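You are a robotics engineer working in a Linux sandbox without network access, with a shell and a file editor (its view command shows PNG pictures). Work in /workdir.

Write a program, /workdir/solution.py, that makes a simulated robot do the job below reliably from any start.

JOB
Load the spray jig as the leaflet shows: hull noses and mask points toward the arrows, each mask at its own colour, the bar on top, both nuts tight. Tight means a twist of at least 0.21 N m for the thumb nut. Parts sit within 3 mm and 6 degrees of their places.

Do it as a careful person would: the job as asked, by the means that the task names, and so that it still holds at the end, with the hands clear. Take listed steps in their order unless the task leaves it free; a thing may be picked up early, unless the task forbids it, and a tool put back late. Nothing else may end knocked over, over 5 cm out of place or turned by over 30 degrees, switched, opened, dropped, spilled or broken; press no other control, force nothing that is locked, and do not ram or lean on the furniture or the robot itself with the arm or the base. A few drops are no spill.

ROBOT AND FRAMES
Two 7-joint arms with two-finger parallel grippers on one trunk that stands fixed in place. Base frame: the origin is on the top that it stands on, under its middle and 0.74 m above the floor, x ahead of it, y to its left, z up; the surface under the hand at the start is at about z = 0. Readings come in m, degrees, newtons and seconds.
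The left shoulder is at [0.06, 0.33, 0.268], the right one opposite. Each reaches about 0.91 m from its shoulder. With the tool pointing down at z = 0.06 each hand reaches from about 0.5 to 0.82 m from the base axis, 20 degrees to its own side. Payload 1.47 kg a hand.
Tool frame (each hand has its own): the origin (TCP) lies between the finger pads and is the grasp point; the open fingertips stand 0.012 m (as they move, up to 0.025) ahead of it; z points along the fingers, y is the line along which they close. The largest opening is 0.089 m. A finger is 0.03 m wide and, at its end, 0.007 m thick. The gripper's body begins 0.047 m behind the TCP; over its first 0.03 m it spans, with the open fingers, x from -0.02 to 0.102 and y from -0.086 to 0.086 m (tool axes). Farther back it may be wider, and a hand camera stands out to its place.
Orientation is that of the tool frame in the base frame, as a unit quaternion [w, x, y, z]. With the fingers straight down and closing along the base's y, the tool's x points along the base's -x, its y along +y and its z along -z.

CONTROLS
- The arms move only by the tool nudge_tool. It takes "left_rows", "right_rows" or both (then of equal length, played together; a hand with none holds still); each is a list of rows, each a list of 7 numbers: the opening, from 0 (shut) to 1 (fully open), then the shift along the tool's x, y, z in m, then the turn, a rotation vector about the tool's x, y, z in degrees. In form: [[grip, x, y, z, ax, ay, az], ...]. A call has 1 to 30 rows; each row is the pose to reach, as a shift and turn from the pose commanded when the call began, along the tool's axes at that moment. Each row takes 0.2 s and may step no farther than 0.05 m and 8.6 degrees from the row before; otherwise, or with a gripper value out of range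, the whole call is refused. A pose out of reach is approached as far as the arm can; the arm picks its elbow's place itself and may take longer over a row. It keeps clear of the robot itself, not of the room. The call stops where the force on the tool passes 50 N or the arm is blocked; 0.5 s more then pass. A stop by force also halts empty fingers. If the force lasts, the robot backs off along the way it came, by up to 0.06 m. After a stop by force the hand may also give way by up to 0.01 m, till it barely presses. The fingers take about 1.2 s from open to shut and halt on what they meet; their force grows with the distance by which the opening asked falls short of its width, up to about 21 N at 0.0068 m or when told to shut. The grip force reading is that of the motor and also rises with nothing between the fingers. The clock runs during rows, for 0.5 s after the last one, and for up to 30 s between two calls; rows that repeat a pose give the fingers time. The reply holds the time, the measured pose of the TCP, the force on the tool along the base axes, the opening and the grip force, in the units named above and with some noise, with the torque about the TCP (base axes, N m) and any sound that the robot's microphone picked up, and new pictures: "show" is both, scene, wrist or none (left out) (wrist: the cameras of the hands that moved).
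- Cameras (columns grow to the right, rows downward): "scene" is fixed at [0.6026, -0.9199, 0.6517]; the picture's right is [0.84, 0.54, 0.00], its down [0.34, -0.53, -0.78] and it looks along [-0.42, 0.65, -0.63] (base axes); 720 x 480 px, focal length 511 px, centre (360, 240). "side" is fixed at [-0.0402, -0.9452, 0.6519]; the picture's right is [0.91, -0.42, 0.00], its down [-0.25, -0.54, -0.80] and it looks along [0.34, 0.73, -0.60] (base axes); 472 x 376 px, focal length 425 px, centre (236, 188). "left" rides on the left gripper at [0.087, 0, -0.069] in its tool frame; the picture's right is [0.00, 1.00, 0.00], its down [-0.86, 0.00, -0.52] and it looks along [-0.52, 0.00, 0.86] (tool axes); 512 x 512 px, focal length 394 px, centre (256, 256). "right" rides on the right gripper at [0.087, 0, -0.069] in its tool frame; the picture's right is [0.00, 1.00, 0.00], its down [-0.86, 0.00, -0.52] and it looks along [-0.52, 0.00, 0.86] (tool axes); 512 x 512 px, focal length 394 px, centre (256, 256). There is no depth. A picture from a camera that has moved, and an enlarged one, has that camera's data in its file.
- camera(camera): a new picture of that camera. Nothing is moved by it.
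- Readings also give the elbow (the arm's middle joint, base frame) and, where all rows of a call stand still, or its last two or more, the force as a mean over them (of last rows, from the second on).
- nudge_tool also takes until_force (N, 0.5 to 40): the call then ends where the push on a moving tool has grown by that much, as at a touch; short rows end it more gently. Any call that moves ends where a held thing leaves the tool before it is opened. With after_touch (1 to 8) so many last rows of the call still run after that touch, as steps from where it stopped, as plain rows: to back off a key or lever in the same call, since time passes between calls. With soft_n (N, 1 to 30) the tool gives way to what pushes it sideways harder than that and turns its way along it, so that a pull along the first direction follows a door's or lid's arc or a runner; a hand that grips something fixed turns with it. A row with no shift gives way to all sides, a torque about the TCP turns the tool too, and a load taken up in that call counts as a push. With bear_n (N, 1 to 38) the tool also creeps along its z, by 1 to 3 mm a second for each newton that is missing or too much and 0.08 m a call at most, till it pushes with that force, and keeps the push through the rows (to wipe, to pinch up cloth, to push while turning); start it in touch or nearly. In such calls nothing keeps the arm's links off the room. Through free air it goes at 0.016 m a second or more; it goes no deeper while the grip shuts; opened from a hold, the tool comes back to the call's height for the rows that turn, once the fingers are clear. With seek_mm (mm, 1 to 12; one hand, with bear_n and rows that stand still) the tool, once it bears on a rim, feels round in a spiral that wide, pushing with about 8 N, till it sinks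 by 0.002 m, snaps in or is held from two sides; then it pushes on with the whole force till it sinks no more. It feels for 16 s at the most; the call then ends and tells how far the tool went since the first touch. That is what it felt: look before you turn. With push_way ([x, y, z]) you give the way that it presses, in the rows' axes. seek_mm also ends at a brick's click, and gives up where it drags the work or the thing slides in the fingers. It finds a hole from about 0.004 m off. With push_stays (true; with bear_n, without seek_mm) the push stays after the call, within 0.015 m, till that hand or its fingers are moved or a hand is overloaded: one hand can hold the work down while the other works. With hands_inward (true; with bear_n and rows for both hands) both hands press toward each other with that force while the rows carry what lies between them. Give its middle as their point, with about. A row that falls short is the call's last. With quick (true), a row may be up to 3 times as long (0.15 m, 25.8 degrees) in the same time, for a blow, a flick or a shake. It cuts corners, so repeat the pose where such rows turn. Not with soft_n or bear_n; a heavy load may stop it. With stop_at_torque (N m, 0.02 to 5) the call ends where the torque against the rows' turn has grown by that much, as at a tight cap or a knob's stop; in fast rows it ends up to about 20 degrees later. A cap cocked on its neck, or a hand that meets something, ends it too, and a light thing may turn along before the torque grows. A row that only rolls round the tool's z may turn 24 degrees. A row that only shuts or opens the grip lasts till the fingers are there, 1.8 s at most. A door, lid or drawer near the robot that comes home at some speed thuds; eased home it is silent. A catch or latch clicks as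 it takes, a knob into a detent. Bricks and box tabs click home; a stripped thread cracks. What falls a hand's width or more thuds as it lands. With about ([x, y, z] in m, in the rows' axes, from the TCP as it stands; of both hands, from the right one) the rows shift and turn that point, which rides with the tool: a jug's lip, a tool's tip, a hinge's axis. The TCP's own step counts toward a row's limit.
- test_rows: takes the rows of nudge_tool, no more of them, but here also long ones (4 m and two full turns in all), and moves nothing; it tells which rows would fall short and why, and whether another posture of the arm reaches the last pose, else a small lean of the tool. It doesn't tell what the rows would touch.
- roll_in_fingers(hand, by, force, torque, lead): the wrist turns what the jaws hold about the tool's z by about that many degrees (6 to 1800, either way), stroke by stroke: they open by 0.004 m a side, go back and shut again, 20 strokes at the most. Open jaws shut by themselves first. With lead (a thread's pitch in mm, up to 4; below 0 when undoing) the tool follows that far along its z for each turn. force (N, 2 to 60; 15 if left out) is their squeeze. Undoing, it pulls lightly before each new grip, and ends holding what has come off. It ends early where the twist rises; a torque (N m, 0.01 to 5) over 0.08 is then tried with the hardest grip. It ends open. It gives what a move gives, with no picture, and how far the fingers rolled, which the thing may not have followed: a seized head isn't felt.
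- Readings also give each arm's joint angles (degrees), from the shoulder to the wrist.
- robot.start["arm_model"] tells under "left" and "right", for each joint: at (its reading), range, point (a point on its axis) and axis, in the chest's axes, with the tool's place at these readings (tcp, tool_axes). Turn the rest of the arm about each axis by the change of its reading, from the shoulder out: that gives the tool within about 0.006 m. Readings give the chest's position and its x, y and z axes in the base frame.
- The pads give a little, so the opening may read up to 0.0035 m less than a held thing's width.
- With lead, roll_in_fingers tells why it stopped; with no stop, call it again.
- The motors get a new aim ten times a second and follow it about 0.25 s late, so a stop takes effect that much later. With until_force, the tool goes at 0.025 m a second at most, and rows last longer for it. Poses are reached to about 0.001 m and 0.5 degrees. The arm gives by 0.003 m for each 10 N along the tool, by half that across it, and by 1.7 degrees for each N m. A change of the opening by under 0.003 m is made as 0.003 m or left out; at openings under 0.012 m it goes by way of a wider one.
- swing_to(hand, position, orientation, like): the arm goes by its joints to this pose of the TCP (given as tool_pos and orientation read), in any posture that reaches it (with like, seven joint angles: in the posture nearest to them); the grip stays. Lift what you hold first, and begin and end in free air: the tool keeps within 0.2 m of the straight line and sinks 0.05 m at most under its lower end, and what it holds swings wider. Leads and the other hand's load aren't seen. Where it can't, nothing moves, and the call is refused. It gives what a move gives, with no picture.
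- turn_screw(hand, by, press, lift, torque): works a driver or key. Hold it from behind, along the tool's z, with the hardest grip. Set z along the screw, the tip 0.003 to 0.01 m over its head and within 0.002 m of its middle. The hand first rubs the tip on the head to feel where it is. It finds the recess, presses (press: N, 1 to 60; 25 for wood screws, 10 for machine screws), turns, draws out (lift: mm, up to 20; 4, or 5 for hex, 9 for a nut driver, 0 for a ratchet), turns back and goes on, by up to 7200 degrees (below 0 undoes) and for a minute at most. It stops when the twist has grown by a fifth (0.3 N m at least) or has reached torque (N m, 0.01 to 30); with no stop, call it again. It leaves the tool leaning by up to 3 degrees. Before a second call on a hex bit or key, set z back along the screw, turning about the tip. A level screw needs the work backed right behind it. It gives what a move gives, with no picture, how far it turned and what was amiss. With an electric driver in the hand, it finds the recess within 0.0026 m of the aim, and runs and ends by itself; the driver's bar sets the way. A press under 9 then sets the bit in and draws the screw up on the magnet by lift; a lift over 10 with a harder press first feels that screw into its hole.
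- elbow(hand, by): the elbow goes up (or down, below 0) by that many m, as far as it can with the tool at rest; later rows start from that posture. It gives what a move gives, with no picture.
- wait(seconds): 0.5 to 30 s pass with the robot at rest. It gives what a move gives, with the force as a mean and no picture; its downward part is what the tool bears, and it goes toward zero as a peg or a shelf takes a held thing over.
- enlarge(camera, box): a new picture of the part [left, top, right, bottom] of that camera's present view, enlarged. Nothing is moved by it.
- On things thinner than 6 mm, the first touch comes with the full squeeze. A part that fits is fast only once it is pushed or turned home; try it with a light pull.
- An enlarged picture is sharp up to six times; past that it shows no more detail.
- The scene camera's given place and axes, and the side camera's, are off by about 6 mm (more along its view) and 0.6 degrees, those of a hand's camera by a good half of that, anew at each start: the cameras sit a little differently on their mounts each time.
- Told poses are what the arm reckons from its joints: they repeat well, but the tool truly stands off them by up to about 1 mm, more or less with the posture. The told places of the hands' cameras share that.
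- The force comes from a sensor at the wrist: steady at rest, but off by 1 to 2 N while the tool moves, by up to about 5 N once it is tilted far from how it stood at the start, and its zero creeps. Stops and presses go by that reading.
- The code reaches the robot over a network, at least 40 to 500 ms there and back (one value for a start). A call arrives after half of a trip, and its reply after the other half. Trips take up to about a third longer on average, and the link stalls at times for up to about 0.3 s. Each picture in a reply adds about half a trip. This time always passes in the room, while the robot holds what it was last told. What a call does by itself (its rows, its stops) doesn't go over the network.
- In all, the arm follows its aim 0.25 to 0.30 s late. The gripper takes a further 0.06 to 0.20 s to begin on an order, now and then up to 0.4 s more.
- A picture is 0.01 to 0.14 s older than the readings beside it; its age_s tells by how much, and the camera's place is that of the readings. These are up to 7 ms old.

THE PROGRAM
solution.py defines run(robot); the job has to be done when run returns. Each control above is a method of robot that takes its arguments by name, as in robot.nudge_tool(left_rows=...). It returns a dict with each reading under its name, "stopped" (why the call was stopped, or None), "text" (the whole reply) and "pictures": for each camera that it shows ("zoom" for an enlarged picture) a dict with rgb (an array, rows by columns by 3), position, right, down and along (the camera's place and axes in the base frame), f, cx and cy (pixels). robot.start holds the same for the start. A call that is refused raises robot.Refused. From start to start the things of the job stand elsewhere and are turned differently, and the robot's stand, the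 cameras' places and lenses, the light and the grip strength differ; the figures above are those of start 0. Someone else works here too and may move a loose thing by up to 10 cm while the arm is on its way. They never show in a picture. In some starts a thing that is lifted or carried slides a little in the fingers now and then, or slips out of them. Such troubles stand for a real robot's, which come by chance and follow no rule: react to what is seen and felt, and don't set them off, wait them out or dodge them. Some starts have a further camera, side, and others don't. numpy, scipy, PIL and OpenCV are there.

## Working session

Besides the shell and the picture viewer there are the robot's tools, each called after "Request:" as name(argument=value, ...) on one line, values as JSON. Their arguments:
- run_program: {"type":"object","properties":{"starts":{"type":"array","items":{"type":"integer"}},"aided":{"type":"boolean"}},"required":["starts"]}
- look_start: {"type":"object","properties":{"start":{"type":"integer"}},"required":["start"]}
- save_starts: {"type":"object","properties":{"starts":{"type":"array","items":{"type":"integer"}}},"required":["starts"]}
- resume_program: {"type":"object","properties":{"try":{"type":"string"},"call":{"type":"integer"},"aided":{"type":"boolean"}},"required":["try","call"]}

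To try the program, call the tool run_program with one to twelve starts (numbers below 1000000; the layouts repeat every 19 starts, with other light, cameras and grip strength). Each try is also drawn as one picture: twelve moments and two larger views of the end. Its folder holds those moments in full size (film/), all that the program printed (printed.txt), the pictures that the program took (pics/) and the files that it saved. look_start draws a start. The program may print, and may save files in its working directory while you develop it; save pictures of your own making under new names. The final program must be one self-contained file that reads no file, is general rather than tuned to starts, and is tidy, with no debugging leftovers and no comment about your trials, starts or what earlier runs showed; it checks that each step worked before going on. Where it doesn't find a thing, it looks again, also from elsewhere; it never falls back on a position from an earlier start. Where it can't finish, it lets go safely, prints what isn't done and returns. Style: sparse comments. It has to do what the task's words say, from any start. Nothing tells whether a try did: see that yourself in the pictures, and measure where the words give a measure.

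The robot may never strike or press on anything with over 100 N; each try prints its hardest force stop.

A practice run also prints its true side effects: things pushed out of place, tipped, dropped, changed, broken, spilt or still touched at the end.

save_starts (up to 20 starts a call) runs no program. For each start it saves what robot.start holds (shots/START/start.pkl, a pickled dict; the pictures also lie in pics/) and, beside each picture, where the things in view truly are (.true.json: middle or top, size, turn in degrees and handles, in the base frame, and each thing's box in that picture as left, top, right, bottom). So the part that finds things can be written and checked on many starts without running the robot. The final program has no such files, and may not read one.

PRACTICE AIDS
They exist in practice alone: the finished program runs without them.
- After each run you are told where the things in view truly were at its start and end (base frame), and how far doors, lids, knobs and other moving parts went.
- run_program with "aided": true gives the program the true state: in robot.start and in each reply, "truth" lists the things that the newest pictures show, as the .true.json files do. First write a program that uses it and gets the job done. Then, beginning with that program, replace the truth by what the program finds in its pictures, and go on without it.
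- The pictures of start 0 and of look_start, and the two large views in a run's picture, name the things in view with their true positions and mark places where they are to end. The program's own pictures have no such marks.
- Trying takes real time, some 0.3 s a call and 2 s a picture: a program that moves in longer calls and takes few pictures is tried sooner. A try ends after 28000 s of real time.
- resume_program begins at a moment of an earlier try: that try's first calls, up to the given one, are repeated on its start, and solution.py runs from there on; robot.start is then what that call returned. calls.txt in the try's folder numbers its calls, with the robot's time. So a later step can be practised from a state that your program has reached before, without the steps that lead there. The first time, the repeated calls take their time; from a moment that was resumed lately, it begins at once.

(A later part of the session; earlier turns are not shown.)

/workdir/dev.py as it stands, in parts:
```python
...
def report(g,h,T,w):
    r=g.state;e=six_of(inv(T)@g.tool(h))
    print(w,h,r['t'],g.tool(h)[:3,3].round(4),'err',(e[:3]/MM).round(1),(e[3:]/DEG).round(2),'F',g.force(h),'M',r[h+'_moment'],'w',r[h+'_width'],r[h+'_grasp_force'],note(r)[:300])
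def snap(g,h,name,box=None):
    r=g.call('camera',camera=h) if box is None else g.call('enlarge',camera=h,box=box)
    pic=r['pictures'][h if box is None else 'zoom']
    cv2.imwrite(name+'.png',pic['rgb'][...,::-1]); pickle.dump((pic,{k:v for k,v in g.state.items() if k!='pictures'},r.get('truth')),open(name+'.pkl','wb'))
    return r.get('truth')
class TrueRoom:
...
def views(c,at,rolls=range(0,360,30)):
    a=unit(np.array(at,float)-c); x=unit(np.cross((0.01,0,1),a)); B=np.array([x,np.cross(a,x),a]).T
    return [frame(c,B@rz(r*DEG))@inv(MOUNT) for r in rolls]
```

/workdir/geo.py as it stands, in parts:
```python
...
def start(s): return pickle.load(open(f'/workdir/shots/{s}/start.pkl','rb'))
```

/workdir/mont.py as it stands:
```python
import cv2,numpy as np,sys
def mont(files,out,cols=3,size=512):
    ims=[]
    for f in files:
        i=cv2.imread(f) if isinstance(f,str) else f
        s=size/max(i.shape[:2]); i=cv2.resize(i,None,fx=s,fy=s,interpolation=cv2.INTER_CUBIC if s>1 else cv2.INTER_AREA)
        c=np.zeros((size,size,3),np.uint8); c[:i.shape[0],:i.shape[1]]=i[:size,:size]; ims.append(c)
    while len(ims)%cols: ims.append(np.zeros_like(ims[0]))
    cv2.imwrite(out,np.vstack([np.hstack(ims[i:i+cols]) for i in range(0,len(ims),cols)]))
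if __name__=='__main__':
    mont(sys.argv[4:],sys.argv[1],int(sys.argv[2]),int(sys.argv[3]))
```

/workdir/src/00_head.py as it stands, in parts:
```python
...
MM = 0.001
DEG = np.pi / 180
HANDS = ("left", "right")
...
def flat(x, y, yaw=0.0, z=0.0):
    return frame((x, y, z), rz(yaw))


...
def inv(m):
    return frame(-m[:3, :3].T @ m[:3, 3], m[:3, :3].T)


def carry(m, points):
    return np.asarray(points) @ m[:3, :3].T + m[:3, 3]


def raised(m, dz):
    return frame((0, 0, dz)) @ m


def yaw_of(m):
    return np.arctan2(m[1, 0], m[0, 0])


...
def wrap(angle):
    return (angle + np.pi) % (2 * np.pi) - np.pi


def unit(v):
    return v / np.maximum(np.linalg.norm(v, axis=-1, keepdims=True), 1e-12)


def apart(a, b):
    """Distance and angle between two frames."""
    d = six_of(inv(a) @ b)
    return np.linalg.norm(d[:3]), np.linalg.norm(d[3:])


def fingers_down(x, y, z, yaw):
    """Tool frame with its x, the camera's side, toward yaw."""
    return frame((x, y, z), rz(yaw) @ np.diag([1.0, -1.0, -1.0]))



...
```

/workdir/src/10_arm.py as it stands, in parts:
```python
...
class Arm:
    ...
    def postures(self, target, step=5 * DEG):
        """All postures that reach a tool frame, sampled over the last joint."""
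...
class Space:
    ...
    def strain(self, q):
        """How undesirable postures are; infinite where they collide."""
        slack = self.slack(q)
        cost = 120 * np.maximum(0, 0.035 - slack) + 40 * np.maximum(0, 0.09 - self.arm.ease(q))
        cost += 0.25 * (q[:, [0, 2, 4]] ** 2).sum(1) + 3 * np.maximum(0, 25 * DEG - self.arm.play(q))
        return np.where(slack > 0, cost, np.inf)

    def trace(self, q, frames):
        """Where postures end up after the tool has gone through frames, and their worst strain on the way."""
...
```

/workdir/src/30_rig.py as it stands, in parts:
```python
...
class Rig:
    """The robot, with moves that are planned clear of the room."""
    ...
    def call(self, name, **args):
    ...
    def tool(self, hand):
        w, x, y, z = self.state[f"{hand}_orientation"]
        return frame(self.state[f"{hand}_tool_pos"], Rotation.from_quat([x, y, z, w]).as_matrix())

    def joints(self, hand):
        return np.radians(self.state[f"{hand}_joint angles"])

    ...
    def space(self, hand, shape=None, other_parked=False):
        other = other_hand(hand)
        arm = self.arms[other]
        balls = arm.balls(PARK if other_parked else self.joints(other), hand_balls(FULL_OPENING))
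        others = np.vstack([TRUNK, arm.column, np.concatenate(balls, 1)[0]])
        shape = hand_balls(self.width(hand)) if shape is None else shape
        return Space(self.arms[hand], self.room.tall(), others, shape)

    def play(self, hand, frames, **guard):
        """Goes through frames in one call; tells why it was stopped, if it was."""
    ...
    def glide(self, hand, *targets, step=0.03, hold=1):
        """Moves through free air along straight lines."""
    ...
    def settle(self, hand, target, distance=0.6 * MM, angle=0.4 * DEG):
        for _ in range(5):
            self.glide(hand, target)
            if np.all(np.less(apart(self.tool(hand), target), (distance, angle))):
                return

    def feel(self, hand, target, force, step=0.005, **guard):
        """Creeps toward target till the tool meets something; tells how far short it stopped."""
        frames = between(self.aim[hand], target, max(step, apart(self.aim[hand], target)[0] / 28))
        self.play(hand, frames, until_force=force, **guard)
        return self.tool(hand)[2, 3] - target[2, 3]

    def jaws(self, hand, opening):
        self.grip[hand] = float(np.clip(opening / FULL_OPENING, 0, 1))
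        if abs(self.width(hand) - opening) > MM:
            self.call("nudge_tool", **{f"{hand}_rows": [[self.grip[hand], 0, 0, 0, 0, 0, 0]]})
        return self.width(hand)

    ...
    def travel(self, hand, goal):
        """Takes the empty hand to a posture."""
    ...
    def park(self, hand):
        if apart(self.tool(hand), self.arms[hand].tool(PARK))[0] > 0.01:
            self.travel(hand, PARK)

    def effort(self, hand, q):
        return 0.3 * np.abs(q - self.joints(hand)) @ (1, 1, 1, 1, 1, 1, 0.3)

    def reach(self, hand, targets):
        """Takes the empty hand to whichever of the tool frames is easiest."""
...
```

Request:
run_program(starts=[31,32,33,34,35,36,37], aided=true)

```text
start 31: the program ran to its end; ended at 14 s after 10 calls; force stops 0; side effects: none; picture: runs/011_start31/film.png
truly, at the start (base frame, m): spray jig middle [0.312, 0.18, 0.041], turned -90.0 degrees; plain sand casting middle [0.219, 0.428, 0.011], turned -11.0 degrees; green spray mask middle [0.459, -0.307, 0.015], turned 130.0 degrees; plain sand casting middle [0.483, 0.531, 0.011], turned -51.0 degrees; brown spray mask middle [0.255, -0.051, 0.015], turned 87.0 degrees; plain sand casting middle [0.336, 0.555, 0.011], turned -90.0 degrees; white spray mask middle [0.365, -0.169, 0.015], turned 91.0 degrees; clamp bar middle [0.441, 0.18, 0.006], turned -90.0 degrees; thumb nut middle [0.337, 0.441, 0.008], turned -161.0 degrees; thumb nut middle [0.575, -0.059, 0.008], turned -115.0 degrees; spray jig leaflet middle [0.591, 0.211, 0.133], turned -83.0 degrees; green paint jar middle [0.656, -0.14, 0.036], turned -102.0 degrees; brown paint jar middle [0.668, -0.215, 0.036], turned -88.0 degrees; white paint jar middle [0.656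, -0.29, 0.036], turned -74.0 degrees
truly, at the end (base frame, m): spray jig middle [0.312, 0.18, 0.041], turned -90.0 degrees; plain sand casting middle [0.219, 0.428, 0.011], turned -11.0 degrees; green spray mask middle [0.459, -0.307, 0.015], turned 130.0 degrees; plain sand casting middle [0.483, 0.531, 0.011], turned -51.0 degrees; brown spray mask middle [0.255, -0.051, 0.015], turned 87.0 degrees; plain sand casting middle [0.336, 0.555, 0.011], turned -90.0 degrees; white spray mask middle [0.365, -0.169, 0.015], turned 91.0 degrees; clamp bar middle [0.441, 0.18, 0.006], turned -90.0 degrees; thumb nut middle [0.337, 0.441, 0.008], turned -161.0 degrees; thumb nut middle [0.575, -0.059, 0.008], turned -115.0 degrees
left [  53.   -39.1  -19.3  126.5  -12.2   91.1 -142.8]
[  0.1 -25.2  -0.1  75.2   0.   99.7   0. ] 4.5
right [  48.4  -20.7  -12.2  122.6   -4.4   77.7 -142.2]
[  1.7 -25.2  -0.8  75.3  -0.7  99.7   0.7] 9.0

start 32: the program ran to its end; ended at 16 s after 12 calls; force stops 0; side effects: none; picture: runs/011_start32/film.png
truly, at the start (base frame, m): spray jig middle [0.235, 0.068, 0.041], turned -99.0 degrees; plain sand casting middle [0.296, 0.321, 0.011], turned -87.0 degrees; green spray mask middle [0.293, -0.367, 0.015], turned 48.0 degrees; plain sand casting middle [0.299, 0.422, 0.011], turned 84.0 degrees; brown spray mask middle [0.351, -0.161, 0.015], turned -88.0 degrees; plain sand casting middle [0.374, 0.52, 0.011], turned -56.0 degrees; white spray mask middle [0.202, -0.235, 0.015], turned 91.0 degrees; clamp bar middle [0.396, 0.16, 0.006], turned 91.0 degrees; thumb nut middle [0.397, 0.374, 0.008], turned 47.0 degrees; thumb nut middle [0.395, -0.232, 0.008], turned -53.0 degrees; spray jig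 leaflet middle [0.59, 0.097, 0.133], turned -99.0 degrees; white paint jar middle [0.656, -0.39, 0.036], turned -74.0 degrees; brown paint jar middle [0.668, -0.315, 0.036], turned -88.0 degrees; green paint jar middle [0.656, -0.24, 0.036], turned -102.0 degrees
truly, at the end (base frame, m): spray jig middle [0.235, 0.068, 0.041], turned -99.0 degrees; plain sand casting middle [0.296, 0.321, 0.011], turned -87.0 degrees; green spray mask middle [0.293, -0.367, 0.015], turned 48.0 degrees; plain sand casting middle [0.299, 0.422, 0.011], turned 84.0 degrees; brown spray mask middle [0.351, -0.161, 0.015], turned -88.0 degrees; plain sand casting middle [0.374, 0.52, 0.011], turned -56.0 degrees; white spray mask middle [0.202, -0.235, 0.015], turned 91.0 degrees; clamp bar middle [0.396, 0.16, 0.006], turned 91.0 degrees; thumb nut middle [0.397, 0.374, 0.008], turned 47.0 degrees; thumb nut middle [0.395, -0.232, 0.008], turned -53.0 degrees
right [  68.   -34.1  -54.8  124.9  -27.9   77.9 -155.3]
[  0.4 -24.9  -0.2  74.8   0.  100.1   0.1] 4.6
left [  40.   -11.1   -0.8  119.5   -0.1   71.6 -140.7]
[ -1.2 -25.    0.6  75.1   0.4  99.9  -0.4] 11.7

start 33: the program ran to its end; ended at 14 s after 10 calls; force stops 0; side effects: none; picture: runs/011_start33/film.png
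truly, at the start (base frame, m): spray jig middle [0.262, 0.18, 0.041], turned -90.0 degrees; plain sand casting middle [0.435, 0.578, 0.011], turned -156.0 degrees; green spray mask middle [0.416, -0.302, 0.015], turned -21.0 degrees; plain sand casting middle [0.077, 0.473, 0.011], turned 52.0 degrees; brown spray mask middle [0.162, -0.049, 0.015], turned -91.0 degrees; plain sand casting middle [0.276, 0.505, 0.011], turned 144.0 degrees; white spray mask middle [0.381, -0.165, 0.015], turned 62.0 degrees; clamp bar middle [0.372, 0.159, 0.006], turned -91.0 degrees; thumb nut middle [0.387, 0.42, 0.008], turned 145.0 degrees; thumb nut middle [0.437, -0.071, 0.008], turned 110.0 degrees; spray jig leaflet middle [0.545, 0.195, 0.133], turned -90.0 degrees; green paint jar middle [0.606, -0.14, 0.036], turned -102.0 degrees; brown paint jar middle [0.618, -0.215, 0.036], turned -88.0 degrees; white paint jar middle [0.606, -0.29, 0.036], turned -74.0 degrees
truly, at the end (base frame, m): spray jig middle [0.262, 0.18, 0.041], turned -90.0 degrees; plain sand casting middle [0.435, 0.578, 0.011], turned -156.0 degrees; green spray mask middle [0.416, -0.302, 0.015], turned -21.0 degrees; plain sand casting middle [0.077, 0.473, 0.011], turned 52.0 degrees; brown spray mask middle [0.162, -0.049, 0.015], turned -91.0 degrees; plain sand casting middle [0.276, 0.505, 0.011], turned 144.0 degrees; white spray mask middle [0.381, -0.165, 0.015], turned 62.0 degrees; clamp bar middle [0.372, 0.159, 0.006], turned -91.0 degrees; thumb nut middle [0.387, 0.42, 0.008], turned 145.0 degrees; thumb nut middle [0.437, -0.071, 0.008], turned 110.0 degrees
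left [  37.9  -20.5  -16.   128.7   -5.9   71.2 -155.4]
[  0.3 -25.1   0.1  75.   -0.5  99.9   0.3] 4.9
right [  59.4  -24.3  -21.3  118.7   -8.6   84.2 -139.2]
[  0.8 -25.   -0.4  74.9  -0.3 100.1   0.3] 9.3

start 34: the program ran to its end; ended at 14 s after 11 calls; force stops 0; side effects: none; picture: runs/011_start34/film.png
truly, at the start (base frame, m): spray jig middle [0.262, 0.13, 0.041], turned -90.0 degrees; plain sand casting middle [0.207, 0.358, 0.011], turned 102.0 degrees; green spray mask middle [0.251, -0.334, 0.015], turned 144.0 degrees; plain sand casting middle [0.259, 0.457, 0.011], turned -61.0 degrees; brown spray mask middle [0.439, -0.177, 0.015], turned -13.0 degrees; plain sand casting middle [0.213, 0.589, 0.011], turned 61.0 degrees; white spray mask middle [0.077, -0.195, 0.015], turned 109.0 degrees; clamp bar middle [0.392, 0.136, 0.006], turned -84.0 degrees; thumb nut middle [0.364, 0.383, 0.008], turned 68.0 degrees; thumb nut middle [0.412, -0.074, 0.008], turned -103.0 degrees; spray jig leaflet middle [0.55, 0.214, 0.133], turned -86.0 degrees; green paint jar middle [0.606, -0.19, 0.036], turned -102.0 degrees; brown paint jar middle [0.618, -0.265, 0.036], turned -88.0 degrees; white paint jar middle [0.606, -0.34, 0.036], turned -74.0 degrees
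truly, at the end (base frame, m): spray jig middle [0.262, 0.13, 0.041], turned -90.0 degrees; plain sand casting middle [0.207, 0.358, 0.011], turned 102.0 degrees; green spray mask middle [0.251, -0.334, 0.015], turned 144.0 degrees; plain sand casting middle [0.259, 0.457, 0.011], turned -61.0 degrees; brown spray mask middle [0.439, -0.177, 0.015], turned -13.0 degrees; plain sand casting middle [0.213, 0.589, 0.011], turned 61.0 degrees; white spray mask middle [0.077, -0.195, 0.015], turned 109.0 degrees; clamp bar middle [0.392, 0.136, 0.006], turned -84.0 degrees; thumb nut middle [0.364, 0.383, 0.008], turned 68.0 degrees; thumb nut middle [0.412, -0.074, 0.008], turned -103.0 degrees
left [  39.9  -13.3  -13.7  118.8   -3.3   74.2 -152.5]
[  0.4 -25.2  -0.3  75.4   0.   99.8   0. ] 5.4
right [  62.1  -25.2  -23.9  123.3  -10.    80.2 -138.1]
[  0.1 -24.9  -0.1  74.8   0.  100.1   0.3] 9.7

start 35: the program ran to its end; ended at 14 s after 10 calls; force stops 0; side effects: none; picture: runs/011_start35/film.png
truly, at the start (base frame, m): spray jig middle [0.312, 0.18, 0.041], turned -90.0 degrees; plain sand casting middle [0.186, 0.42, 0.011], turned -68.0 degrees; green spray mask middle [0.439, -0.245, 0.015], turned -91.0 degrees; plain sand casting middle [0.526, 0.504, 0.011], turned 179.0 degrees; brown spray mask middle [0.187, -0.054, 0.015], turned 95.0 degrees; plain sand casting middle [0.321, 0.527, 0.011], turned 4.0 degrees; white spray mask middle [0.209, -0.15, 0.015], turned 90.0 degrees; clamp bar middle [0.438, 0.17, 0.006], turned -95.0 degrees; thumb nut middle [0.382, 0.404, 0.008], turned -167.0 degrees; thumb nut middle [0.403, -0.179, 0.008], turned -5.0 degrees; spray jig leaflet middle [0.613, 0.181, 0.133],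 turned -90.0 degrees; green paint jar middle [0.656, -0.14, 0.036], turned -102.0 degrees
truly, at the end (base frame, m): spray jig middle [0.312, 0.18, 0.041], turned -90.0 degrees; plain sand casting middle [0.186, 0.42, 0.011], turned -68.0 degrees; green spray mask middle [0.439, -0.245, 0.015], turned -91.0 degrees; plain sand casting middle [0.526, 0.504, 0.011], turned 179.0 degrees; brown spray mask middle [0.187, -0.054, 0.015], turned 95.0 degrees; plain sand casting middle [0.321, 0.527, 0.011], turned 4.0 degrees; white spray mask middle [0.209, -0.15, 0.015], turned 90.0 degrees; clamp bar middle [0.438, 0.17, 0.006], turned -95.0 degrees; thumb nut middle [0.382, 0.404, 0.008], turned -167.0 degrees; thumb nut middle [0.403, -0.179, 0.008], turned -5.0 degrees
left [  79.8  -48.8  -46.4  130.1  -33.2   88.3 -133.8]
[  0.3 -25.   -0.1  75.   -0.2 100.1   0.1] 4.5
right [  43.4  -13.5   -5.   109.2   -1.2   84.3 -141.4]
[  1.8 -25.   -0.9  75.1  -0.7  99.9   0.5] 9.1

start 36: the program ran to its end; ended at 15 s after 10 calls; force stops 0; side effects: none; picture: runs/011_start36/film.png
truly, at the start (base frame, m): spray jig middle [0.262, 0.18, 0.041], turned -90.0 degrees; plain sand casting middle [0.47, 0.471, 0.011], turned 110.0 degrees; green spray mask middle [0.28, -0.273, 0.015], turned -1.0 degrees; plain sand casting middle [0.138, 0.536, 0.011], turned -25.0 degrees; brown spray mask middle [0.331, -0.047, 0.015], turned -84.0 degrees; plain sand casting middle [0.215, 0.699, 0.011], turned -132.0 degrees; white spray mask middle [0.241, -0.126, 0.015], turned 91.0 degrees; clamp bar middle [0.403, 0.202, 0.006], turned -87.0 degrees; thumb nut middle [0.26, 0.396, 0.008], turned 109.0 degrees; thumb nut middle [0.442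, -0.133, 0.008], turned 169.0 degrees; green paint jar middle [0.606, -0.14, 0.036], turned -102.0 degrees; brown paint jar middle [0.618, -0.215, 0.036], turned -88.0 degrees; white paint jar middle [0.606, -0.29, 0.036], turned -74.0 degrees; spray jig leaflet middle [0.549, 0.181, 0.133], turned -86.0 degrees
truly, at the end (base frame, m): spray jig middle [0.262, 0.18, 0.041], turned -90.0 degrees; plain sand casting middle [0.47, 0.471, 0.011], turned 110.0 degrees; green spray mask middle [0.28, -0.273, 0.015], turned -1.0 degrees; plain sand casting middle [0.138, 0.536, 0.011], turned -25.0 degrees; brown spray mask middle [0.331, -0.047, 0.015], turned -84.0 degrees; plain sand casting middle [0.215, 0.699, 0.011], turned -132.0 degrees; white spray mask middle [0.241, -0.126, 0.015], turned 91.0 degrees; clamp bar middle [0.403, 0.202, 0.006], turned -87.0 degrees; thumb nut middle [0.26, 0.396, 0.008], turned 109.0 degrees; thumb nut middle [0.442, -0.133, 0.008], turned 169.0 degrees
left [-67.6 -15.   -3.1 123.   -0.9  72.  109.7]
[ -0.4 -24.9   0.3  74.8   0.1 100.1  -0.4] 4.1
right [  47.3  -17.9  -10.5  123.8   -3.3   73.8 -141.8]
[  1.2 -25.1  -0.6  75.2  -0.4  99.8   0.5] 8.9

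start 37: the program ran to its end; ended at 17 s after 10 calls; force stops 0; side effects: none; picture: runs/011_start37/film.png
truly, at the start (base frame, m): spray jig middle [0.312, 0.13, 0.041], turned -90.0 degrees; plain sand casting middle [0.388, 0.364, 0.011], turned 86.0 degrees; green spray mask middle [0.301, -0.368, 0.015], turned -12.0 degrees; plain sand casting middle [0.159, 0.405, 0.011], turned -81.0 degrees; brown spray mask middle [0.339, -0.123, 0.015], turned -103.0 degrees; plain sand casting middle [0.331, 0.557, 0.011], turned -31.0 degrees; white spray mask middle [0.502, -0.235, 0.015], turned -104.0 degrees; clamp bar middle [0.437, 0.05, 0.006], turned -89.0 degrees; thumb nut middle [0.423, 0.451, 0.008], turned -122.0 degrees; thumb nut middle [0.506, -0.119, 0.008], turned 172.0 degrees; spray jig leaflet middle [0.615, 0.13, 0.133], turned -90.0 degrees; green paint jar middle [0.656, -0.19, 0.036], turned -102.0 degrees
truly, at the end (base frame, m): spray jig middle [0.312, 0.13, 0.041], turned -90.0 degrees; plain sand casting middle [0.388, 0.364, 0.011], turned 86.0 degrees; green spray mask middle [0.301, -0.368, 0.015], turned -12.0 degrees; brown spray mask middle [0.339, -0.123, 0.015], turned -103.0 degrees; plain sand casting middle [0.331, 0.557, 0.011], turned -31.0 degrees; white spray mask middle [0.502, -0.235, 0.015], turned -104.0 degrees; clamp bar middle [0.437, 0.05, 0.006], turned -89.0 degrees; thumb nut middle [0.423, 0.451, 0.008], turned -122.0 degrees; thumb nut middle [0.506, -0.119, 0.008], turned 172.0 degrees
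right [  59.2  -24.8  -21.2  118.9   -8.7   84.4 -139.4]
[  0.4 -24.9  -0.2  74.8  -0.2 100.1   0.3] 4.8
left [  61.2  -24.6  -23.3  123.6   -9.6   79.4 -138.3]
[  0.3 -24.8  -0.1  74.7  -0.1 100.3   0.2] 9.7
```

```bash
cd /workdir && python3 mont.py v/a.png 4 500 $(for s in 0 2 9; do for n in left0 left1 right0 right1; do echo runs/010_start$s/$n.png; done; done)
```

```text
(no output)
```

View /workdir/v/a.png

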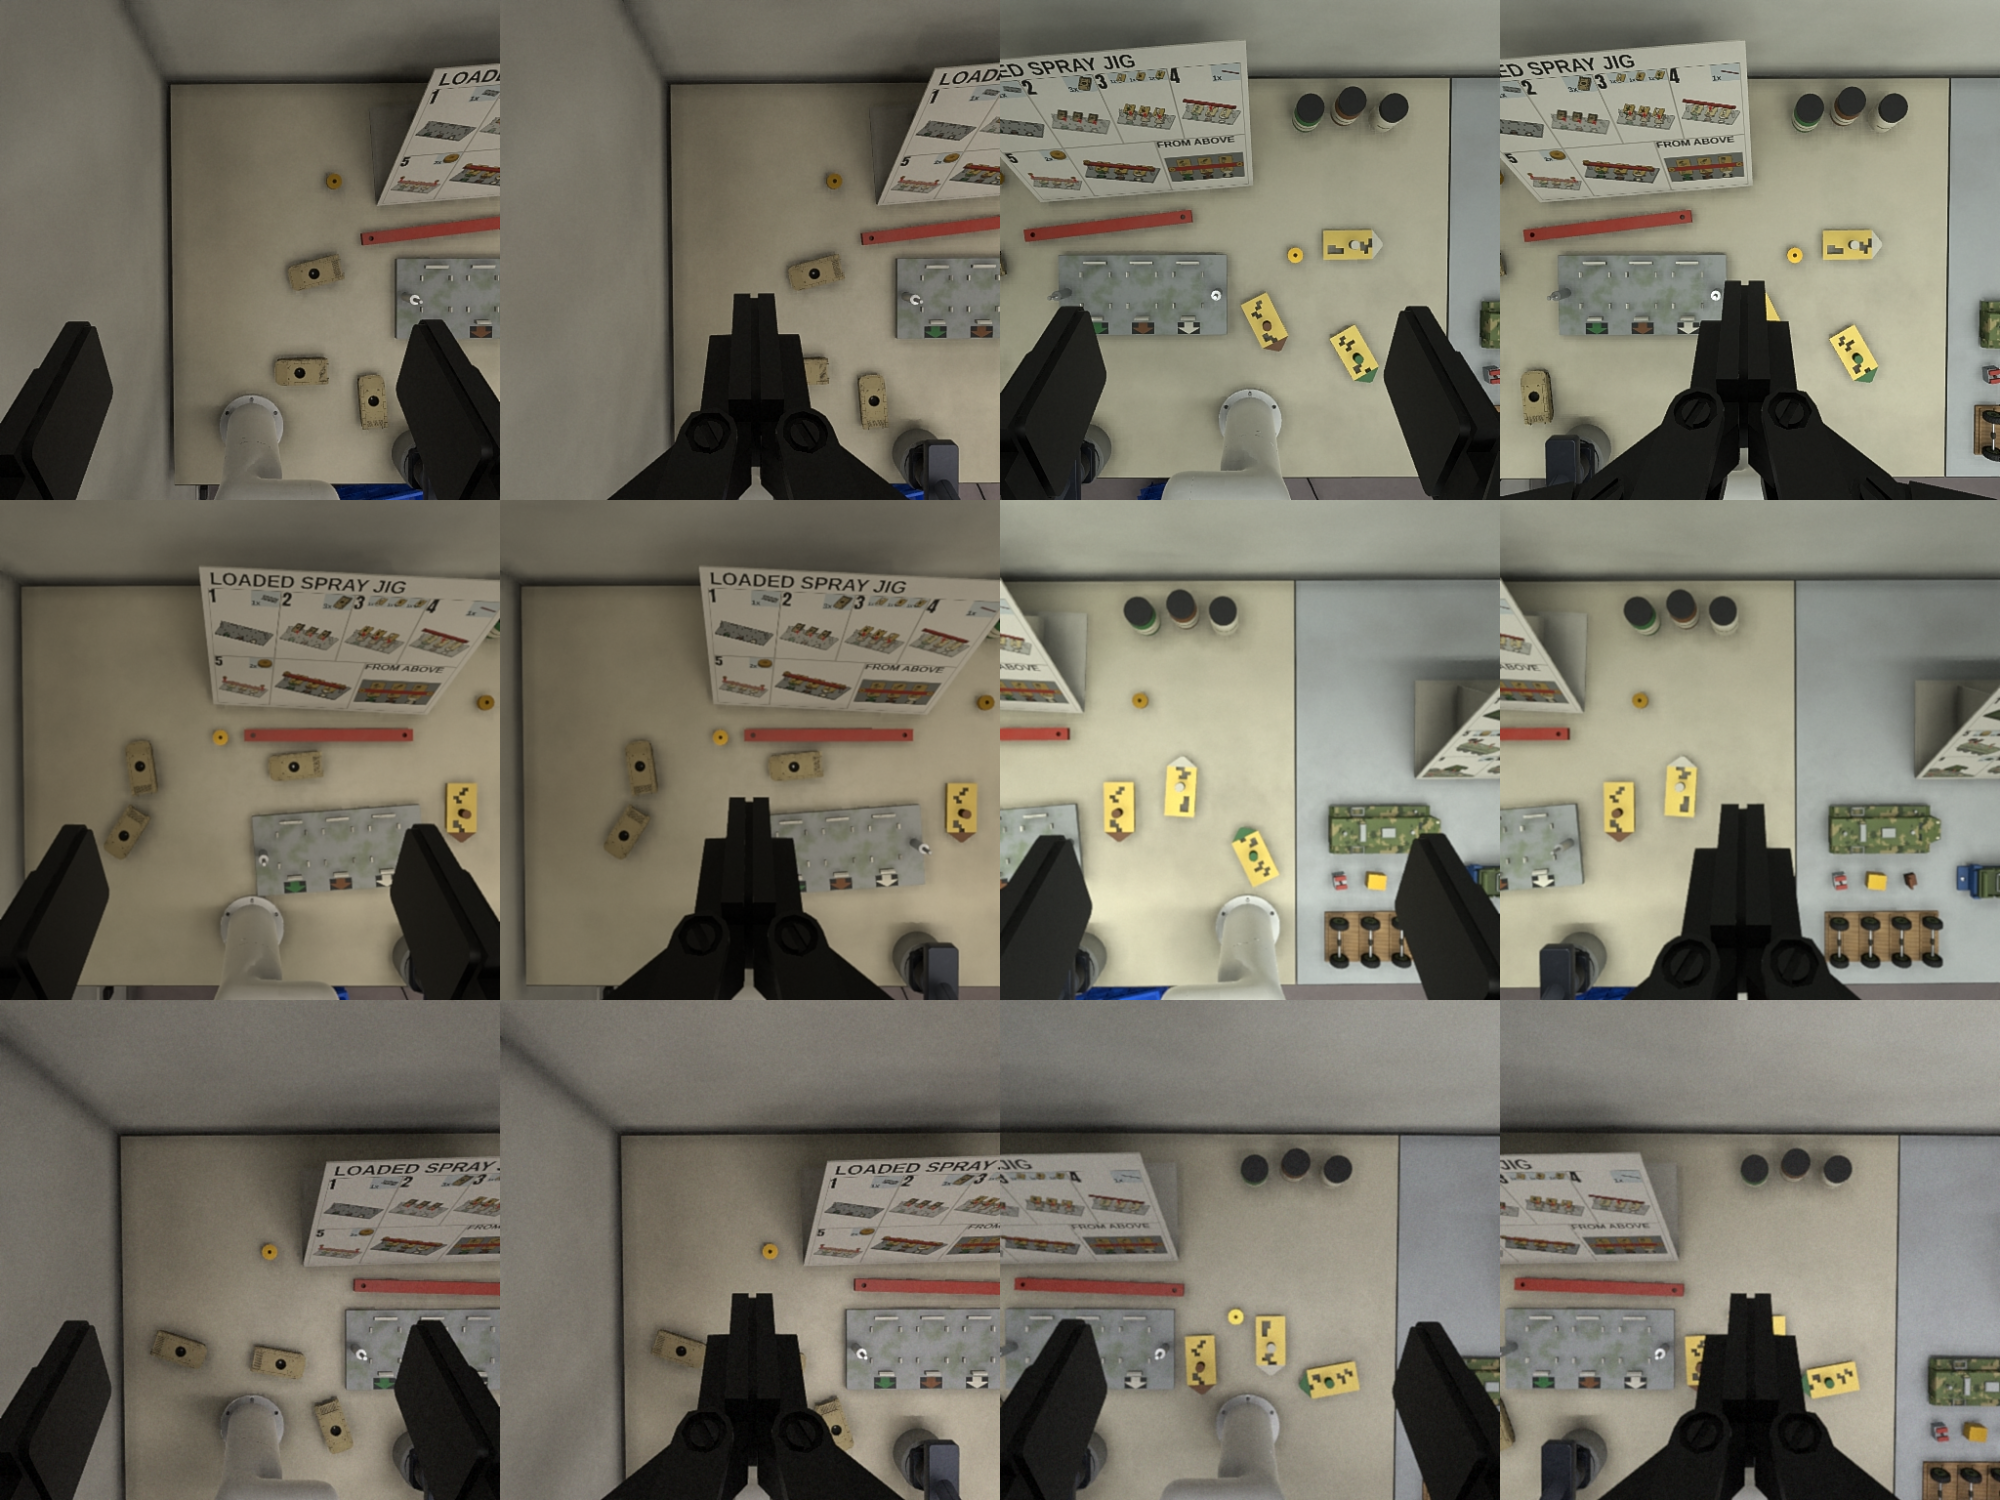

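```bash
cd /workdir && cat > main.py <<'E'
def run(robot):
    g=Rig(robot,TrueRoom(robot.start['truth']))
    things=list(robot.start['truth']); last={'t':things}
    def pose(t): return flat(*t['centre'][:2],(t['yaw']-90)*DEG)
    J=pose([t for t in things if t['name']=='spray jig'][0])@flat(-0.005,0)
    def sn(h,n): last['t']=snap(g,h,n)
    def show(name):
        print('  TRUTH',[(t['name'][:8],(carry(inv(J),t['centre'])/MM).round(1).tolist(),t['yaw'],t['tilt'],t.get('foot_top_z')) for t in last['t'] if name in t['name'] and 'leaf' not in t['name'] and abs(t['centre'][1]-J[1,3])<.17 and abs(t['centre'][0]-J[0,3])<.1])
    def way(a,b,k):
        dy=wrap(yaw_of(b)-yaw_of(a))+k*2*np.pi; n=int(max(np.linalg.norm(b[:3,3]-a[:3,3])/.03,abs(dy)/(8*DEG)))+1
        return [fingers_down(*(a[:3,3]+(b[:3,3]-a[:3,3])*i/n),yaw_of(a)+dy*i/n) for i in range(1,n+1)]
    def move(h,P,D,Gs,w,name,up=0.1):
        g.jaws(h,w); best=(np.inf,)
        for G in Gs:
            for k in (-1,0,1):
                A=raised(P@G,0.1); B=raised(D@G,up-D[2,3]); W=way(A,B,k)
                if len(W)>36: continue
                Q=g.arms[h].postures(A,15*DEG); sp=g.space(h); c=sp.strain(Q); Q=Q[np.argsort(c)[:20]]
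                q,c=sp.trace(Q,[raised(P@G,0.05),P@G,raised(P@G,0.05),A]+W+[D@G]); c=c+g.effort(h,Q)+len(W)*.03
                if c.min()<best[0]: best=(c.min(),Q[c.argmin()],G,W,q[c.argmin()])
        c,q,G,W,qe=best; print(name,'plan',round(c,1),np.degrees(q).round(),np.degrees(qe).round())
        g.travel(h,q); g.settle(h,raised(P@G,0.1)); sn(h,name+'_pre')
        g.glide(h,raised(P@G,0.04)); sn(h,name+'_near'); g.feel(h,P@G,5); report(g,h,P@G,'down'); g.jaws(h,0); g.glide(h,raised(P@G,0.1)); report(g,h,raised(P@G,0.1),'lifted')
        g.glide(h,*W); report(g,h,W[-1],'hover'); print('   joints',np.degrees(g.joints(h)).round()); g.settle(h,W[-1]); sn(h,name+'_hover')
        return D@G
    for h in HANDS: g.park(h)
    h='left'
    hulls=[pose(t)@flat(0.004,0) for t in things if 'cast' in t['name']]
    for i,(P,y,err,soft) in enumerate(zip(hulls,(-0.09,0,0.09),((0,0),(0.0,0.001),(0.0,-0.002)),({},{},{'soft_n':1}))):
        D=move(h,P,J@flat(err[0],y+err[1],0,0.014),[fingers_down(-0.017,0,0.0318,a) for a in (0,np.pi)],0.066,f'h{i}')
        g.settle(h,raised(D,0.016)); sn(h,f'h{i}_low')
        g.feel(h,raised(D,-0.003),5,0.003,**soft); report(g,h,D,'seat')
        g.jaws(h,0.056); g.glide(h,raised(g.tool(h),0.1)); sn(h,f'h{i}_after'); show('cast'); show('jig')
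    g.park(h); h='right'
    for i,(c,y,err,soft) in enumerate(zip(('green','brown','white'),(-0.09,0,0.09),((0,0),(0.002,0.0),(0.0,-0.002)),({},{},{'soft_n':1}))):
        P=pose([t for t in list(last['t'])+things if c+' spray' in t['name']][0])
        D=move(h,P,J@flat(err[0],y+err[1],0,0.0275),[fingers_down(0,0,0.0393,a*np.pi/2) for a in range(4)],0.04,f'm{i}')
        g.settle(h,raised(D,0.016)); sn(h,f'm{i}_low')
        g.feel(h,raised(D,-0.005),5,0.003,**soft); report(g,h,D,'seat')
        g.jaws(h,0.03); g.glide(h,raised(g.tool(h),0.09)); sn(h,f'm{i}_after'); show('mask'); show('cast'); show('jig')
    P=pose([t for t in things if 'bar' in t['name']][0])@flat(0,0,np.pi/2)
    D=move(h,P,J@flat(0,0,np.pi/2,0.0565),[fingers_down(0,0,0.0265,a) for a in (0,np.pi)],0.04,'b',0.12)
    g.settle(h,raised(D,0.032),0.5*MM,0.15*DEG); report(g,h,raised(D,0.032),'low'); sn(h,'b_low')
    try:
        g.reach('left',views(carry(J,(0.0,-0.30,0.22)),carry(J,(0,-0.148,0.083)))); sn('left','b_watch')
    except Trouble as e: print(e)
    g.feel(h,raised(D,-0.003),6,0.003); report(g,h,D,'seat'); sn('left','b_watch2')
    g.jaws(h,0.04); g.glide(h,raised(g.tool(h),0.1)); sn(h,'b_after'); show('bar'); show('jig')
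    g.park('left')
    t=min((t for t in things if 'nut' in t['name']),key=lambda t:t['centre'][1]); P=flat(*t['centre'][:2],np.pi)
    D=move(h,P,J@flat(0,0.148,0,0.083),[fingers_down(0,0,0.0271,a*np.pi/2) for a in range(4)],0.05,'n',0.12)
    g.settle(h,raised(D,0.004)); sn(h,'n_low')
    g.feel(h,raised(D,-0.006),4,0.002); report(g,h,D,'seat')
    for i in range(5):
        q0=g.joints(h); r=g.call('roll_in_fingers',hand=h,by=1800 if i else 360,lead=1.25,torque=0.3); report(g,h,D,'roll'); print(np.degrees(q0),np.degrees(g.joints(h)),{k:v for k,v in r.items() if not k.startswith(('left','right','chest','text','truth'))}); sn(h,f'n_roll{i}'); show('nut')
        if r['stopped']: break
    g.aim[h]=g.tool(h); g.jaws(h,0.05); g.glide(h,raised(g.tool(h),0.1)); sn(h,'n_after'); show('nut')
E
cat src/00_head.py src/10_arm.py src/30_rig.py dev.py main.py > solution.py
```

```text
(no output)
```

Request:
run_program(starts=[1], aided=true)

```text
start 1: the program crashed; ended at 149 s after 103 calls; force stops 0; side effects: none; picture: runs/012_start1/film.png
truly, at the start (base frame, m): spray jig middle [0.312, 0.08, 0.041], turned -90.0 degrees; plain sand casting middle [0.514, 0.414, 0.011], turned 90.0 degrees; green spray mask middle [0.242, -0.318, 0.015], turned -30.0 degrees; plain sand casting middle [0.241, 0.362, 0.011], turned -49.0 degrees; brown spray mask middle [0.257, -0.179, 0.015], turned 2.0 degrees; plain sand casting middle [0.423, 0.557, 0.011], turned 86.0 degrees; white spray mask middle [0.352, -0.253, 0.015], turned 12.0 degrees; clamp bar middle [0.446, 0.08, 0.006], turned -92.0 degrees; thumb nut middle [0.379, 0.348, 0.008], turned -71.0 degrees; thumb nut middle [0.373, -0.143, 0.008], turned 57.0 degrees; spray jig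 leaflet middle [0.615, 0.08, 0.133], turned -90.0 degrees; green paint jar middle [0.656, -0.24, 0.036], turned -102.0 degrees; brown paint jar middle [0.668, -0.315, 0.036], turned -88.0 degrees; white paint jar middle [0.656, -0.39, 0.036], turned -74.0 degrees
truly, at the end (base frame, m): spray jig middle [0.312, 0.08, 0.041], turned -90.0 degrees; plain sand casting middle [0.561, 0.493, 0.011], turned 90.0 degrees; green spray mask middle [0.242, -0.318, 0.015], turned -30.0 degrees; plain sand casting middle [0.321, 0.08, 0.025], turned -90.0 degrees; brown spray mask middle [0.257, -0.179, 0.015], turned 2.0 degrees; plain sand casting middle [0.322, -0.01, 0.025], turned -90.0 degrees; white spray mask middle [0.352, -0.253, 0.015], turned 12.0 degrees; clamp bar middle [0.446, 0.08, 0.006], turned -92.0 degrees; thumb nut middle [0.379, 0.348, 0.008], turned -71.0 degrees; thumb nut middle [0.373, -0.143, 0.008], turned 57.0 degrees
0319] err [-0.2  0.3 -0.1] [-0.23  0.28  0.29] F [ 0.1  0.3 -0.1] M [-0.05, 0.02, 0.0] w 0.0663 0.1 
lifted left 94.1 [0.2506 0.3712 0.1321] err [-0.3  0.6 -0.3] [-0.11 -0.04  0.14] F [-0.3  0.3 -1.4] M [-0.04, -0.05, 0.0] w 0.0496 21.2 
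hover left 97.2 [0.3349 0.0788 0.1321] err [-0.9 -0.2 -0.3] [ 0.23 -0.23 -0.23] F [ 0.   0.6 -1.1] M [-0.09, 0.0, 0.0] w 0.0496 21.3 
   joints [ 102.   59.  -93.  120. -118.  -77.  -16.]
seat left 109.1 [0.334  0.0794 0.0459] err [ 0.   0.4 -0.1] [-0.11 -0.    0.  ] F [0.1 0.1 0.5] M [-0.02, 0.04, 0.0] w 0.0496 21.3 stopped in row 7 (left hand): the force on the tool changed by as much as was asked; the commanded pose now lies on the row's line, as far along as the tool got
  TRUTH [('plain sa', [-4.0, 0.0, 25.0], -90.0, 0, [0.014, 0.036])]
  TRUTH [('spray ji', [5.0, 0.0, 41.0], -90.0, 0, [0.0, 0.083])]
h2 plan 4.0 [ 12.  -3. -45. 136.  -3.  46. -35.] [  78.   14.  -27.  136.   11.   32. -137.]
down left 125.0 [0.4104 0.558  0.0314] err [ 0.4 -0.1  0.4] [-0.12 -0.11 -0.1 ] F [0.2 0.3 0.1] M [-0.05, 0.02, 0.0] w 0.066 0.1 
lifted left 128.7 [0.4097 0.558  0.1322] err [-0.3 -0.1 -0.4] [-0.12 -0.11 -0.1 ] F [ 0.1  0.2 -0.9] M [-0.03, 0.04, 0.0] w 0.05 21.3 
hover left 134.9 [ 0.3332 -0.0077  0.131 ] err [0.8 0.3 0.8] [0.   0.   0.23] F [ 0.   0.3 -1. ] M [-0.05, 0.0, 0.01] w 0.05 21.6 
   joints [  68.    1.  -17.  133.    0.   46. -130.]
seat left 139.6 [ 0.334  -0.0077  0.0533] err [ 0.   0.3 -7.5] [0.   0.   0.11] F [ 0.7 -1.1 -0.6] M [-0.03, 0.05, 0.05] w 0.05 22.2 stopped in row 6 (left hand): the force on the tool changed by as much as was asked; the commanded pose now lies on the row's line, as far along as the tool got
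  TRUTH [('plain sa', [-4.0, 0.0, 25.0], -90.0, 0, [0.014, 0.036]), ('plain sa', [-5.0, 90.0, 25.0], -90.0, 0, [0.014, 0.036])]
  TRUTH [('spray ji', [5.0, 0.0, 41.0], -90.0, 0, [0.0, 0.083])]
Traceback (most recent call last):
  File "solution.py", line 568, in run
    D=move(h,P,J@flat(err[0],y+err[1],0,0.0275),[fingers_down(0,0,0.0393,a*np.pi/2) for a in range(4)],0.04,f'm{i}')
  File "solution.py", line 552, in move
    c,q,G,W,qe=best; print(name,'plan',round(c,1),np.degrees(q).round(),np.degrees(qe).round())
    ^^^^^^^^^^
ValueError: not enough values to unpack (expected 5, got 1)
```

```bash
cd /workdir; sed 's/stopped in row \([0-9]*\) ([a-z]* hand): the force on the tool changed.*/STOP\1/' runs/012_start1/printed.txt | grep -v "^down\|^hover\|spray ji'" | cut -c1-420
```

```text
h0 plan 5.6 [-37.  35.  40.  93. 155. -61.  10.] [-28.  41.  76. 135. 124. -50. -92.]
lifted left 38.3 [0.5008 0.4147 0.1324] err [ 0.2  0.7 -0.6] [-0.11  0.11  0.23] F [0.1 0.  0.2] M [0.0, 0.01, 0.0] w 0.0 17.5 
   joints [-40.  41.  93. 130. 132. -63. -99.]
seat left 55.0 [0.3344 0.1703 0.0432] err [ 0.4 -0.3  2.6] [-0.11 -0.11  0.  ] F [ 0.1  0.4 -0.1] M [-0.06, 0.01, 0.01] w 0.0 18.1 
  TRUTH []
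h1 plan 7.6 [  81.   49. -121.  156. -134.  -64.  -35.] [  98.   63.  -81.  124. -109.  -68.  -20.]
lifted left 94.1 [0.2506 0.3712 0.1321] err [-0.3  0.6 -0.3] [-0.11 -0.04  0.14] F [-0.3  0.3 -1.4] M [-0.04, -0.05, 0.0] w 0.0496 21.2 
   joints [ 102.   59.  -93.  120. -118.  -77.  -16.]
seat left 109.1 [0.334  0.0794 0.0459] err [ 0.   0.4 -0.1] [-0.11 -0.    0.  ] F [0.1 0.1 0.5] M [-0.02, 0.04, 0.0] w 0.0496 21.3 STOP7
  TRUTH [('plain sa', [-4.0, 0.0, 25.0], -90.0, 0, [0.014, 0.036])]
h2 plan 4.0 [ 12.  -3. -45. 136.  -3.  46. -35.] [  78.   14.  -27.  136.   11.   32. -137.]
lifted left 128.7 [0.4097 0.558  0.1322] err [-0.3 -0.1 -0.4] [-0.12 -0.11 -0.1 ] F [ 0.1  0.2 -0.9] M [-0.03, 0.04, 0.0] w 0.05 21.3 
   joints [  68.    1.  -17.  133.    0.   46. -130.]
seat left 139.6 [ 0.334  -0.0077  0.0533] err [ 0.   0.3 -7.5] [0.   0.   0.11] F [ 0.7 -1.1 -0.6] M [-0.03, 0.05, 0.05] w 0.05 22.2 STOP6
  TRUTH [('plain sa', [-4.0, 0.0, 25.0], -90.0, 0, [0.014, 0.036]), ('plain sa', [-5.0, 90.0, 25.0], -90.0, 0, [0.014, 0.036])]
Traceback (most recent call last):
  File "solution.py", line 568, in run
    D=move(h,P,J@flat(err[0],y+err[1],0,0.0275),[fingers_down(0,0,0.0393,a*np.pi/2) for a in range(4)],0.04,f'm{i}')
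  File "solution.py", line 552, in move
    c,q,G,W,qe=best; print(name,'plan',round(c,1),np.degrees(q).round(),np.degrees(qe).round())
    ^^^^^^^^^^
ValueError: not enough values to unpack (expected 5, got 1)
```

```bash
cd /workdir && python3 - <<'E'
s=open('main.py').read()
s=s.replace('''    def way(a,b,k):
        dy=wrap(yaw_of(b)-yaw_of(a))+k*2*np.pi; n=int(max(np.linalg.norm(b[:3,3]-a[:3,3])/.03,abs(dy)/(8*DEG)))+1
        return [fingers_down(*(a[:3,3]+(b[:3,3]-a[:3,3])*i/n),yaw_of(a)+dy*i/n) for i in range(1,n+1)]
''','''    LOG=[]; play=g.play
    def logged(h,frames,**k):
        q0=g.joints(h); t0=g.state['t']; r=play(h,frames,**k); LOG.append((h,q0,np.array(frames),g.joints(h),t0,g.state['t'],k,r)); pickle.dump(LOG,open('log.pkl','wb')); return r
    g.play=logged
    def way(h,a,b,k,bend):
        dy=wrap(yaw_of(b)-yaw_of(a))+k*2*np.pi; n=int(max(np.linalg.norm(b[:3,3]-a[:3,3])/.03,abs(dy)/(8*DEG)))+1
        s=np.arange(1,n+1)[:,None]/n; P=a[:3,3]+(b[:3,3]-a[:3,3])*s
        o=unit((a[:3,3]+b[:3,3])[:2]/2-g.arms[h].shoulder[:2]); P[:,:2]+=bend*4*s*(1-s)*o
        return [fingers_down(*p,yaw_of(a)+dy*t) for p,t in zip(P,s[:,0])]
''')
s=s.replace("for k in (-1,0,1):\n","for k,bend in [(k,b) for k in (-1,0,1) for b in (0,0.07)]:\n").replace("W=way(A,B,k)","W=way(h,A,B,k,bend)").replace("Q=Q[np.argsort(c)[:20]]","Q=Q[c<np.inf]")
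s=s.replace("""        g.travel(h,q); g.settle(h,raised(P@G,0.1)); sn(h,name+'_pre')
""","""        g.travel(h,q); g.settle(h,raised(P@G,0.1)); sn(h,name+'_pre')
        if name[0] in 'hm':
            t=min((t for t in last['t'] if {'h':'cast','m':'mask'}[name[0]] in t['name'] and t['centre'][2]<.02),key=lambda t:np.linalg.norm(pose(t)[:3,3]-P[:3,3]),default=None)
            P2=None if t is None else pose(t)@flat(0.004*(name[0]=='h'),0)
            if P2 is not None and apart(P,P2)[0]>.003: print('moved'); return move(h,P2,D,Gs,w,name,up)
""")
s=s.replace("enumerate(zip(hulls,(-0.09,0,0.09),((0,0),(0.0,0.001),(0.0,-0.002)),({},{},{'soft_n':1})))","enumerate(zip(hulls,(-0.09,0,0.09),((0,0),(0.0,0.0015),(0.001,0)),({},{},{})))")
open('main.py','w').write(s)
E
cat src/00_head.py src/10_arm.py src/30_rig.py dev.py main.py > solution.py
```

```text
(no output)
```

Request:
run_program(starts=[1], aided=true)

```text
start 1: the program crashed; ended at 39 s after 25 calls; force stops 0; side effects: none; picture: runs/013_start1/film.png
truly, at the start (base frame, m): spray jig middle [0.312, 0.08, 0.041], turned -90.0 degrees; plain sand casting middle [0.514, 0.414, 0.011], turned 90.0 degrees; green spray mask middle [0.242, -0.318, 0.015], turned -30.0 degrees; plain sand casting middle [0.241, 0.362, 0.011], turned -49.0 degrees; brown spray mask middle [0.257, -0.179, 0.015], turned 2.0 degrees; plain sand casting middle [0.423, 0.557, 0.011], turned 86.0 degrees; white spray mask middle [0.352, -0.253, 0.015], turned 12.0 degrees; clamp bar middle [0.446, 0.08, 0.006], turned -92.0 degrees; thumb nut middle [0.379, 0.348, 0.008], turned -71.0 degrees; thumb nut middle [0.373, -0.143, 0.008], turned 57.0 degrees; spray jig leaflet middle [0.615, 0.08, 0.133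], turned -90.0 degrees; green paint jar middle [0.656, -0.24, 0.036], turned -102.0 degrees; brown paint jar middle [0.668, -0.315, 0.036], turned -88.0 degrees; white paint jar middle [0.656, -0.39, 0.036], turned -74.0 degrees
truly, at the end (base frame, m): spray jig middle [0.312, 0.08, 0.041], turned -90.0 degrees; plain sand casting middle [0.462, 0.432, 0.011], turned 81.0 degrees; green spray mask middle [0.242, -0.318, 0.015], turned -30.0 degrees; plain sand casting middle [0.241, 0.362, 0.011], turned -49.0 degrees; brown spray mask middle [0.257, -0.179, 0.015], turned 2.0 degrees; plain sand casting middle [0.423, 0.557, 0.011], turned 86.0 degrees; white spray mask middle [0.352, -0.253, 0.015], turned 12.0 degrees; clamp bar middle [0.446, 0.08, 0.006], turned -92.0 degrees; thumb nut middle [0.379, 0.348, 0.008], turned -71.0 degrees; thumb nut middle [0.373, -0.143, 0.008], turned 57.0 degrees; spray jig leaflet middle [0.615, 0.08, 0.133], turned -90.0 degrees
h0 plan 5.6 [-37.  35.  40.  93. 155. -61.  10.] [-28.  41.  76. 135. 124. -50. -92.]
down left 35.7 [0.5008 0.4146 0.0416] err [ 0.2  0.6 -9.8] [-0.23 -0.11 -0.  ] F [0.  0.5 0.2] M [-0.06, -0.01, 0.01] w 0.066 0.1 stopped in row 8 (left hand): the force on the tool changed by as much as was asked; the commanded pose now lies on the row's line, as far along as the tool got
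Traceback (most recent call last):
  File "solution.py", line 571, in run
    D=move(h,P,J@flat(err[0],y+err[1],0,0.014),[fingers_down(-0.017,0,0.0318,a) for a in (0,np.pi)],0.066,f'h{i}')
  File "solution.py", line 564, in move
    g.glide(h,raised(P@G,0.04)); sn(h,name+'_near'); g.feel(h,P@G,5); report(g,h,P@G,'down'); g.jaws(h,0); g.glide(h,raised(P@G,0.1)); report(g,h,raised(P@G,0.1),'lifted')
                                                                                                           ~~~~~~~^^^^^^^^^^^^^^^^^^^
  File "solution.py", line 430, in glide
    raise Trouble(stopped or f"the {hand} hand fell short")
<run_path>.Trouble: stopped in row 3 (left hand): the held thing left the tool; the commanded pose is now the measured one
```

```bash
cd /workdir; sed 's/stopped in row \([0-9]*\) ([a-z]* hand): the force on the tool changed.*/STOP\1/' runs/013_start1/printed.txt | grep -v "^down\|^hover\|spray ji'" | cut -c1-520 | head -60
```

```text
h0 plan 5.6 [-37.  35.  40.  93. 155. -61.  10.] [-28.  41.  76. 135. 124. -50. -92.]
Traceback (most recent call last):
  File "solution.py", line 571, in run
    D=move(h,P,J@flat(err[0],y+err[1],0,0.014),[fingers_down(-0.017,0,0.0318,a) for a in (0,np.pi)],0.066,f'h{i}')
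  File "solution.py", line 564, in move
    g.glide(h,raised(P@G,0.04)); sn(h,name+'_near'); g.feel(h,P@G,5); report(g,h,P@G,'down'); g.jaws(h,0); g.glide(h,raised(P@G,0.1)); report(g,h,raised(P@G,0.1),'lifted')
                                                                                                           ~~~~~~~^^^^^^^^^^^^^^^^^^^
  File "solution.py", line 430, in glide
    raise Trouble(stopped or f"the {hand} hand fell short")
<run_path>.Trouble: stopped in row 3 (left hand): the held thing left the tool; the commanded pose is now the measured one
```

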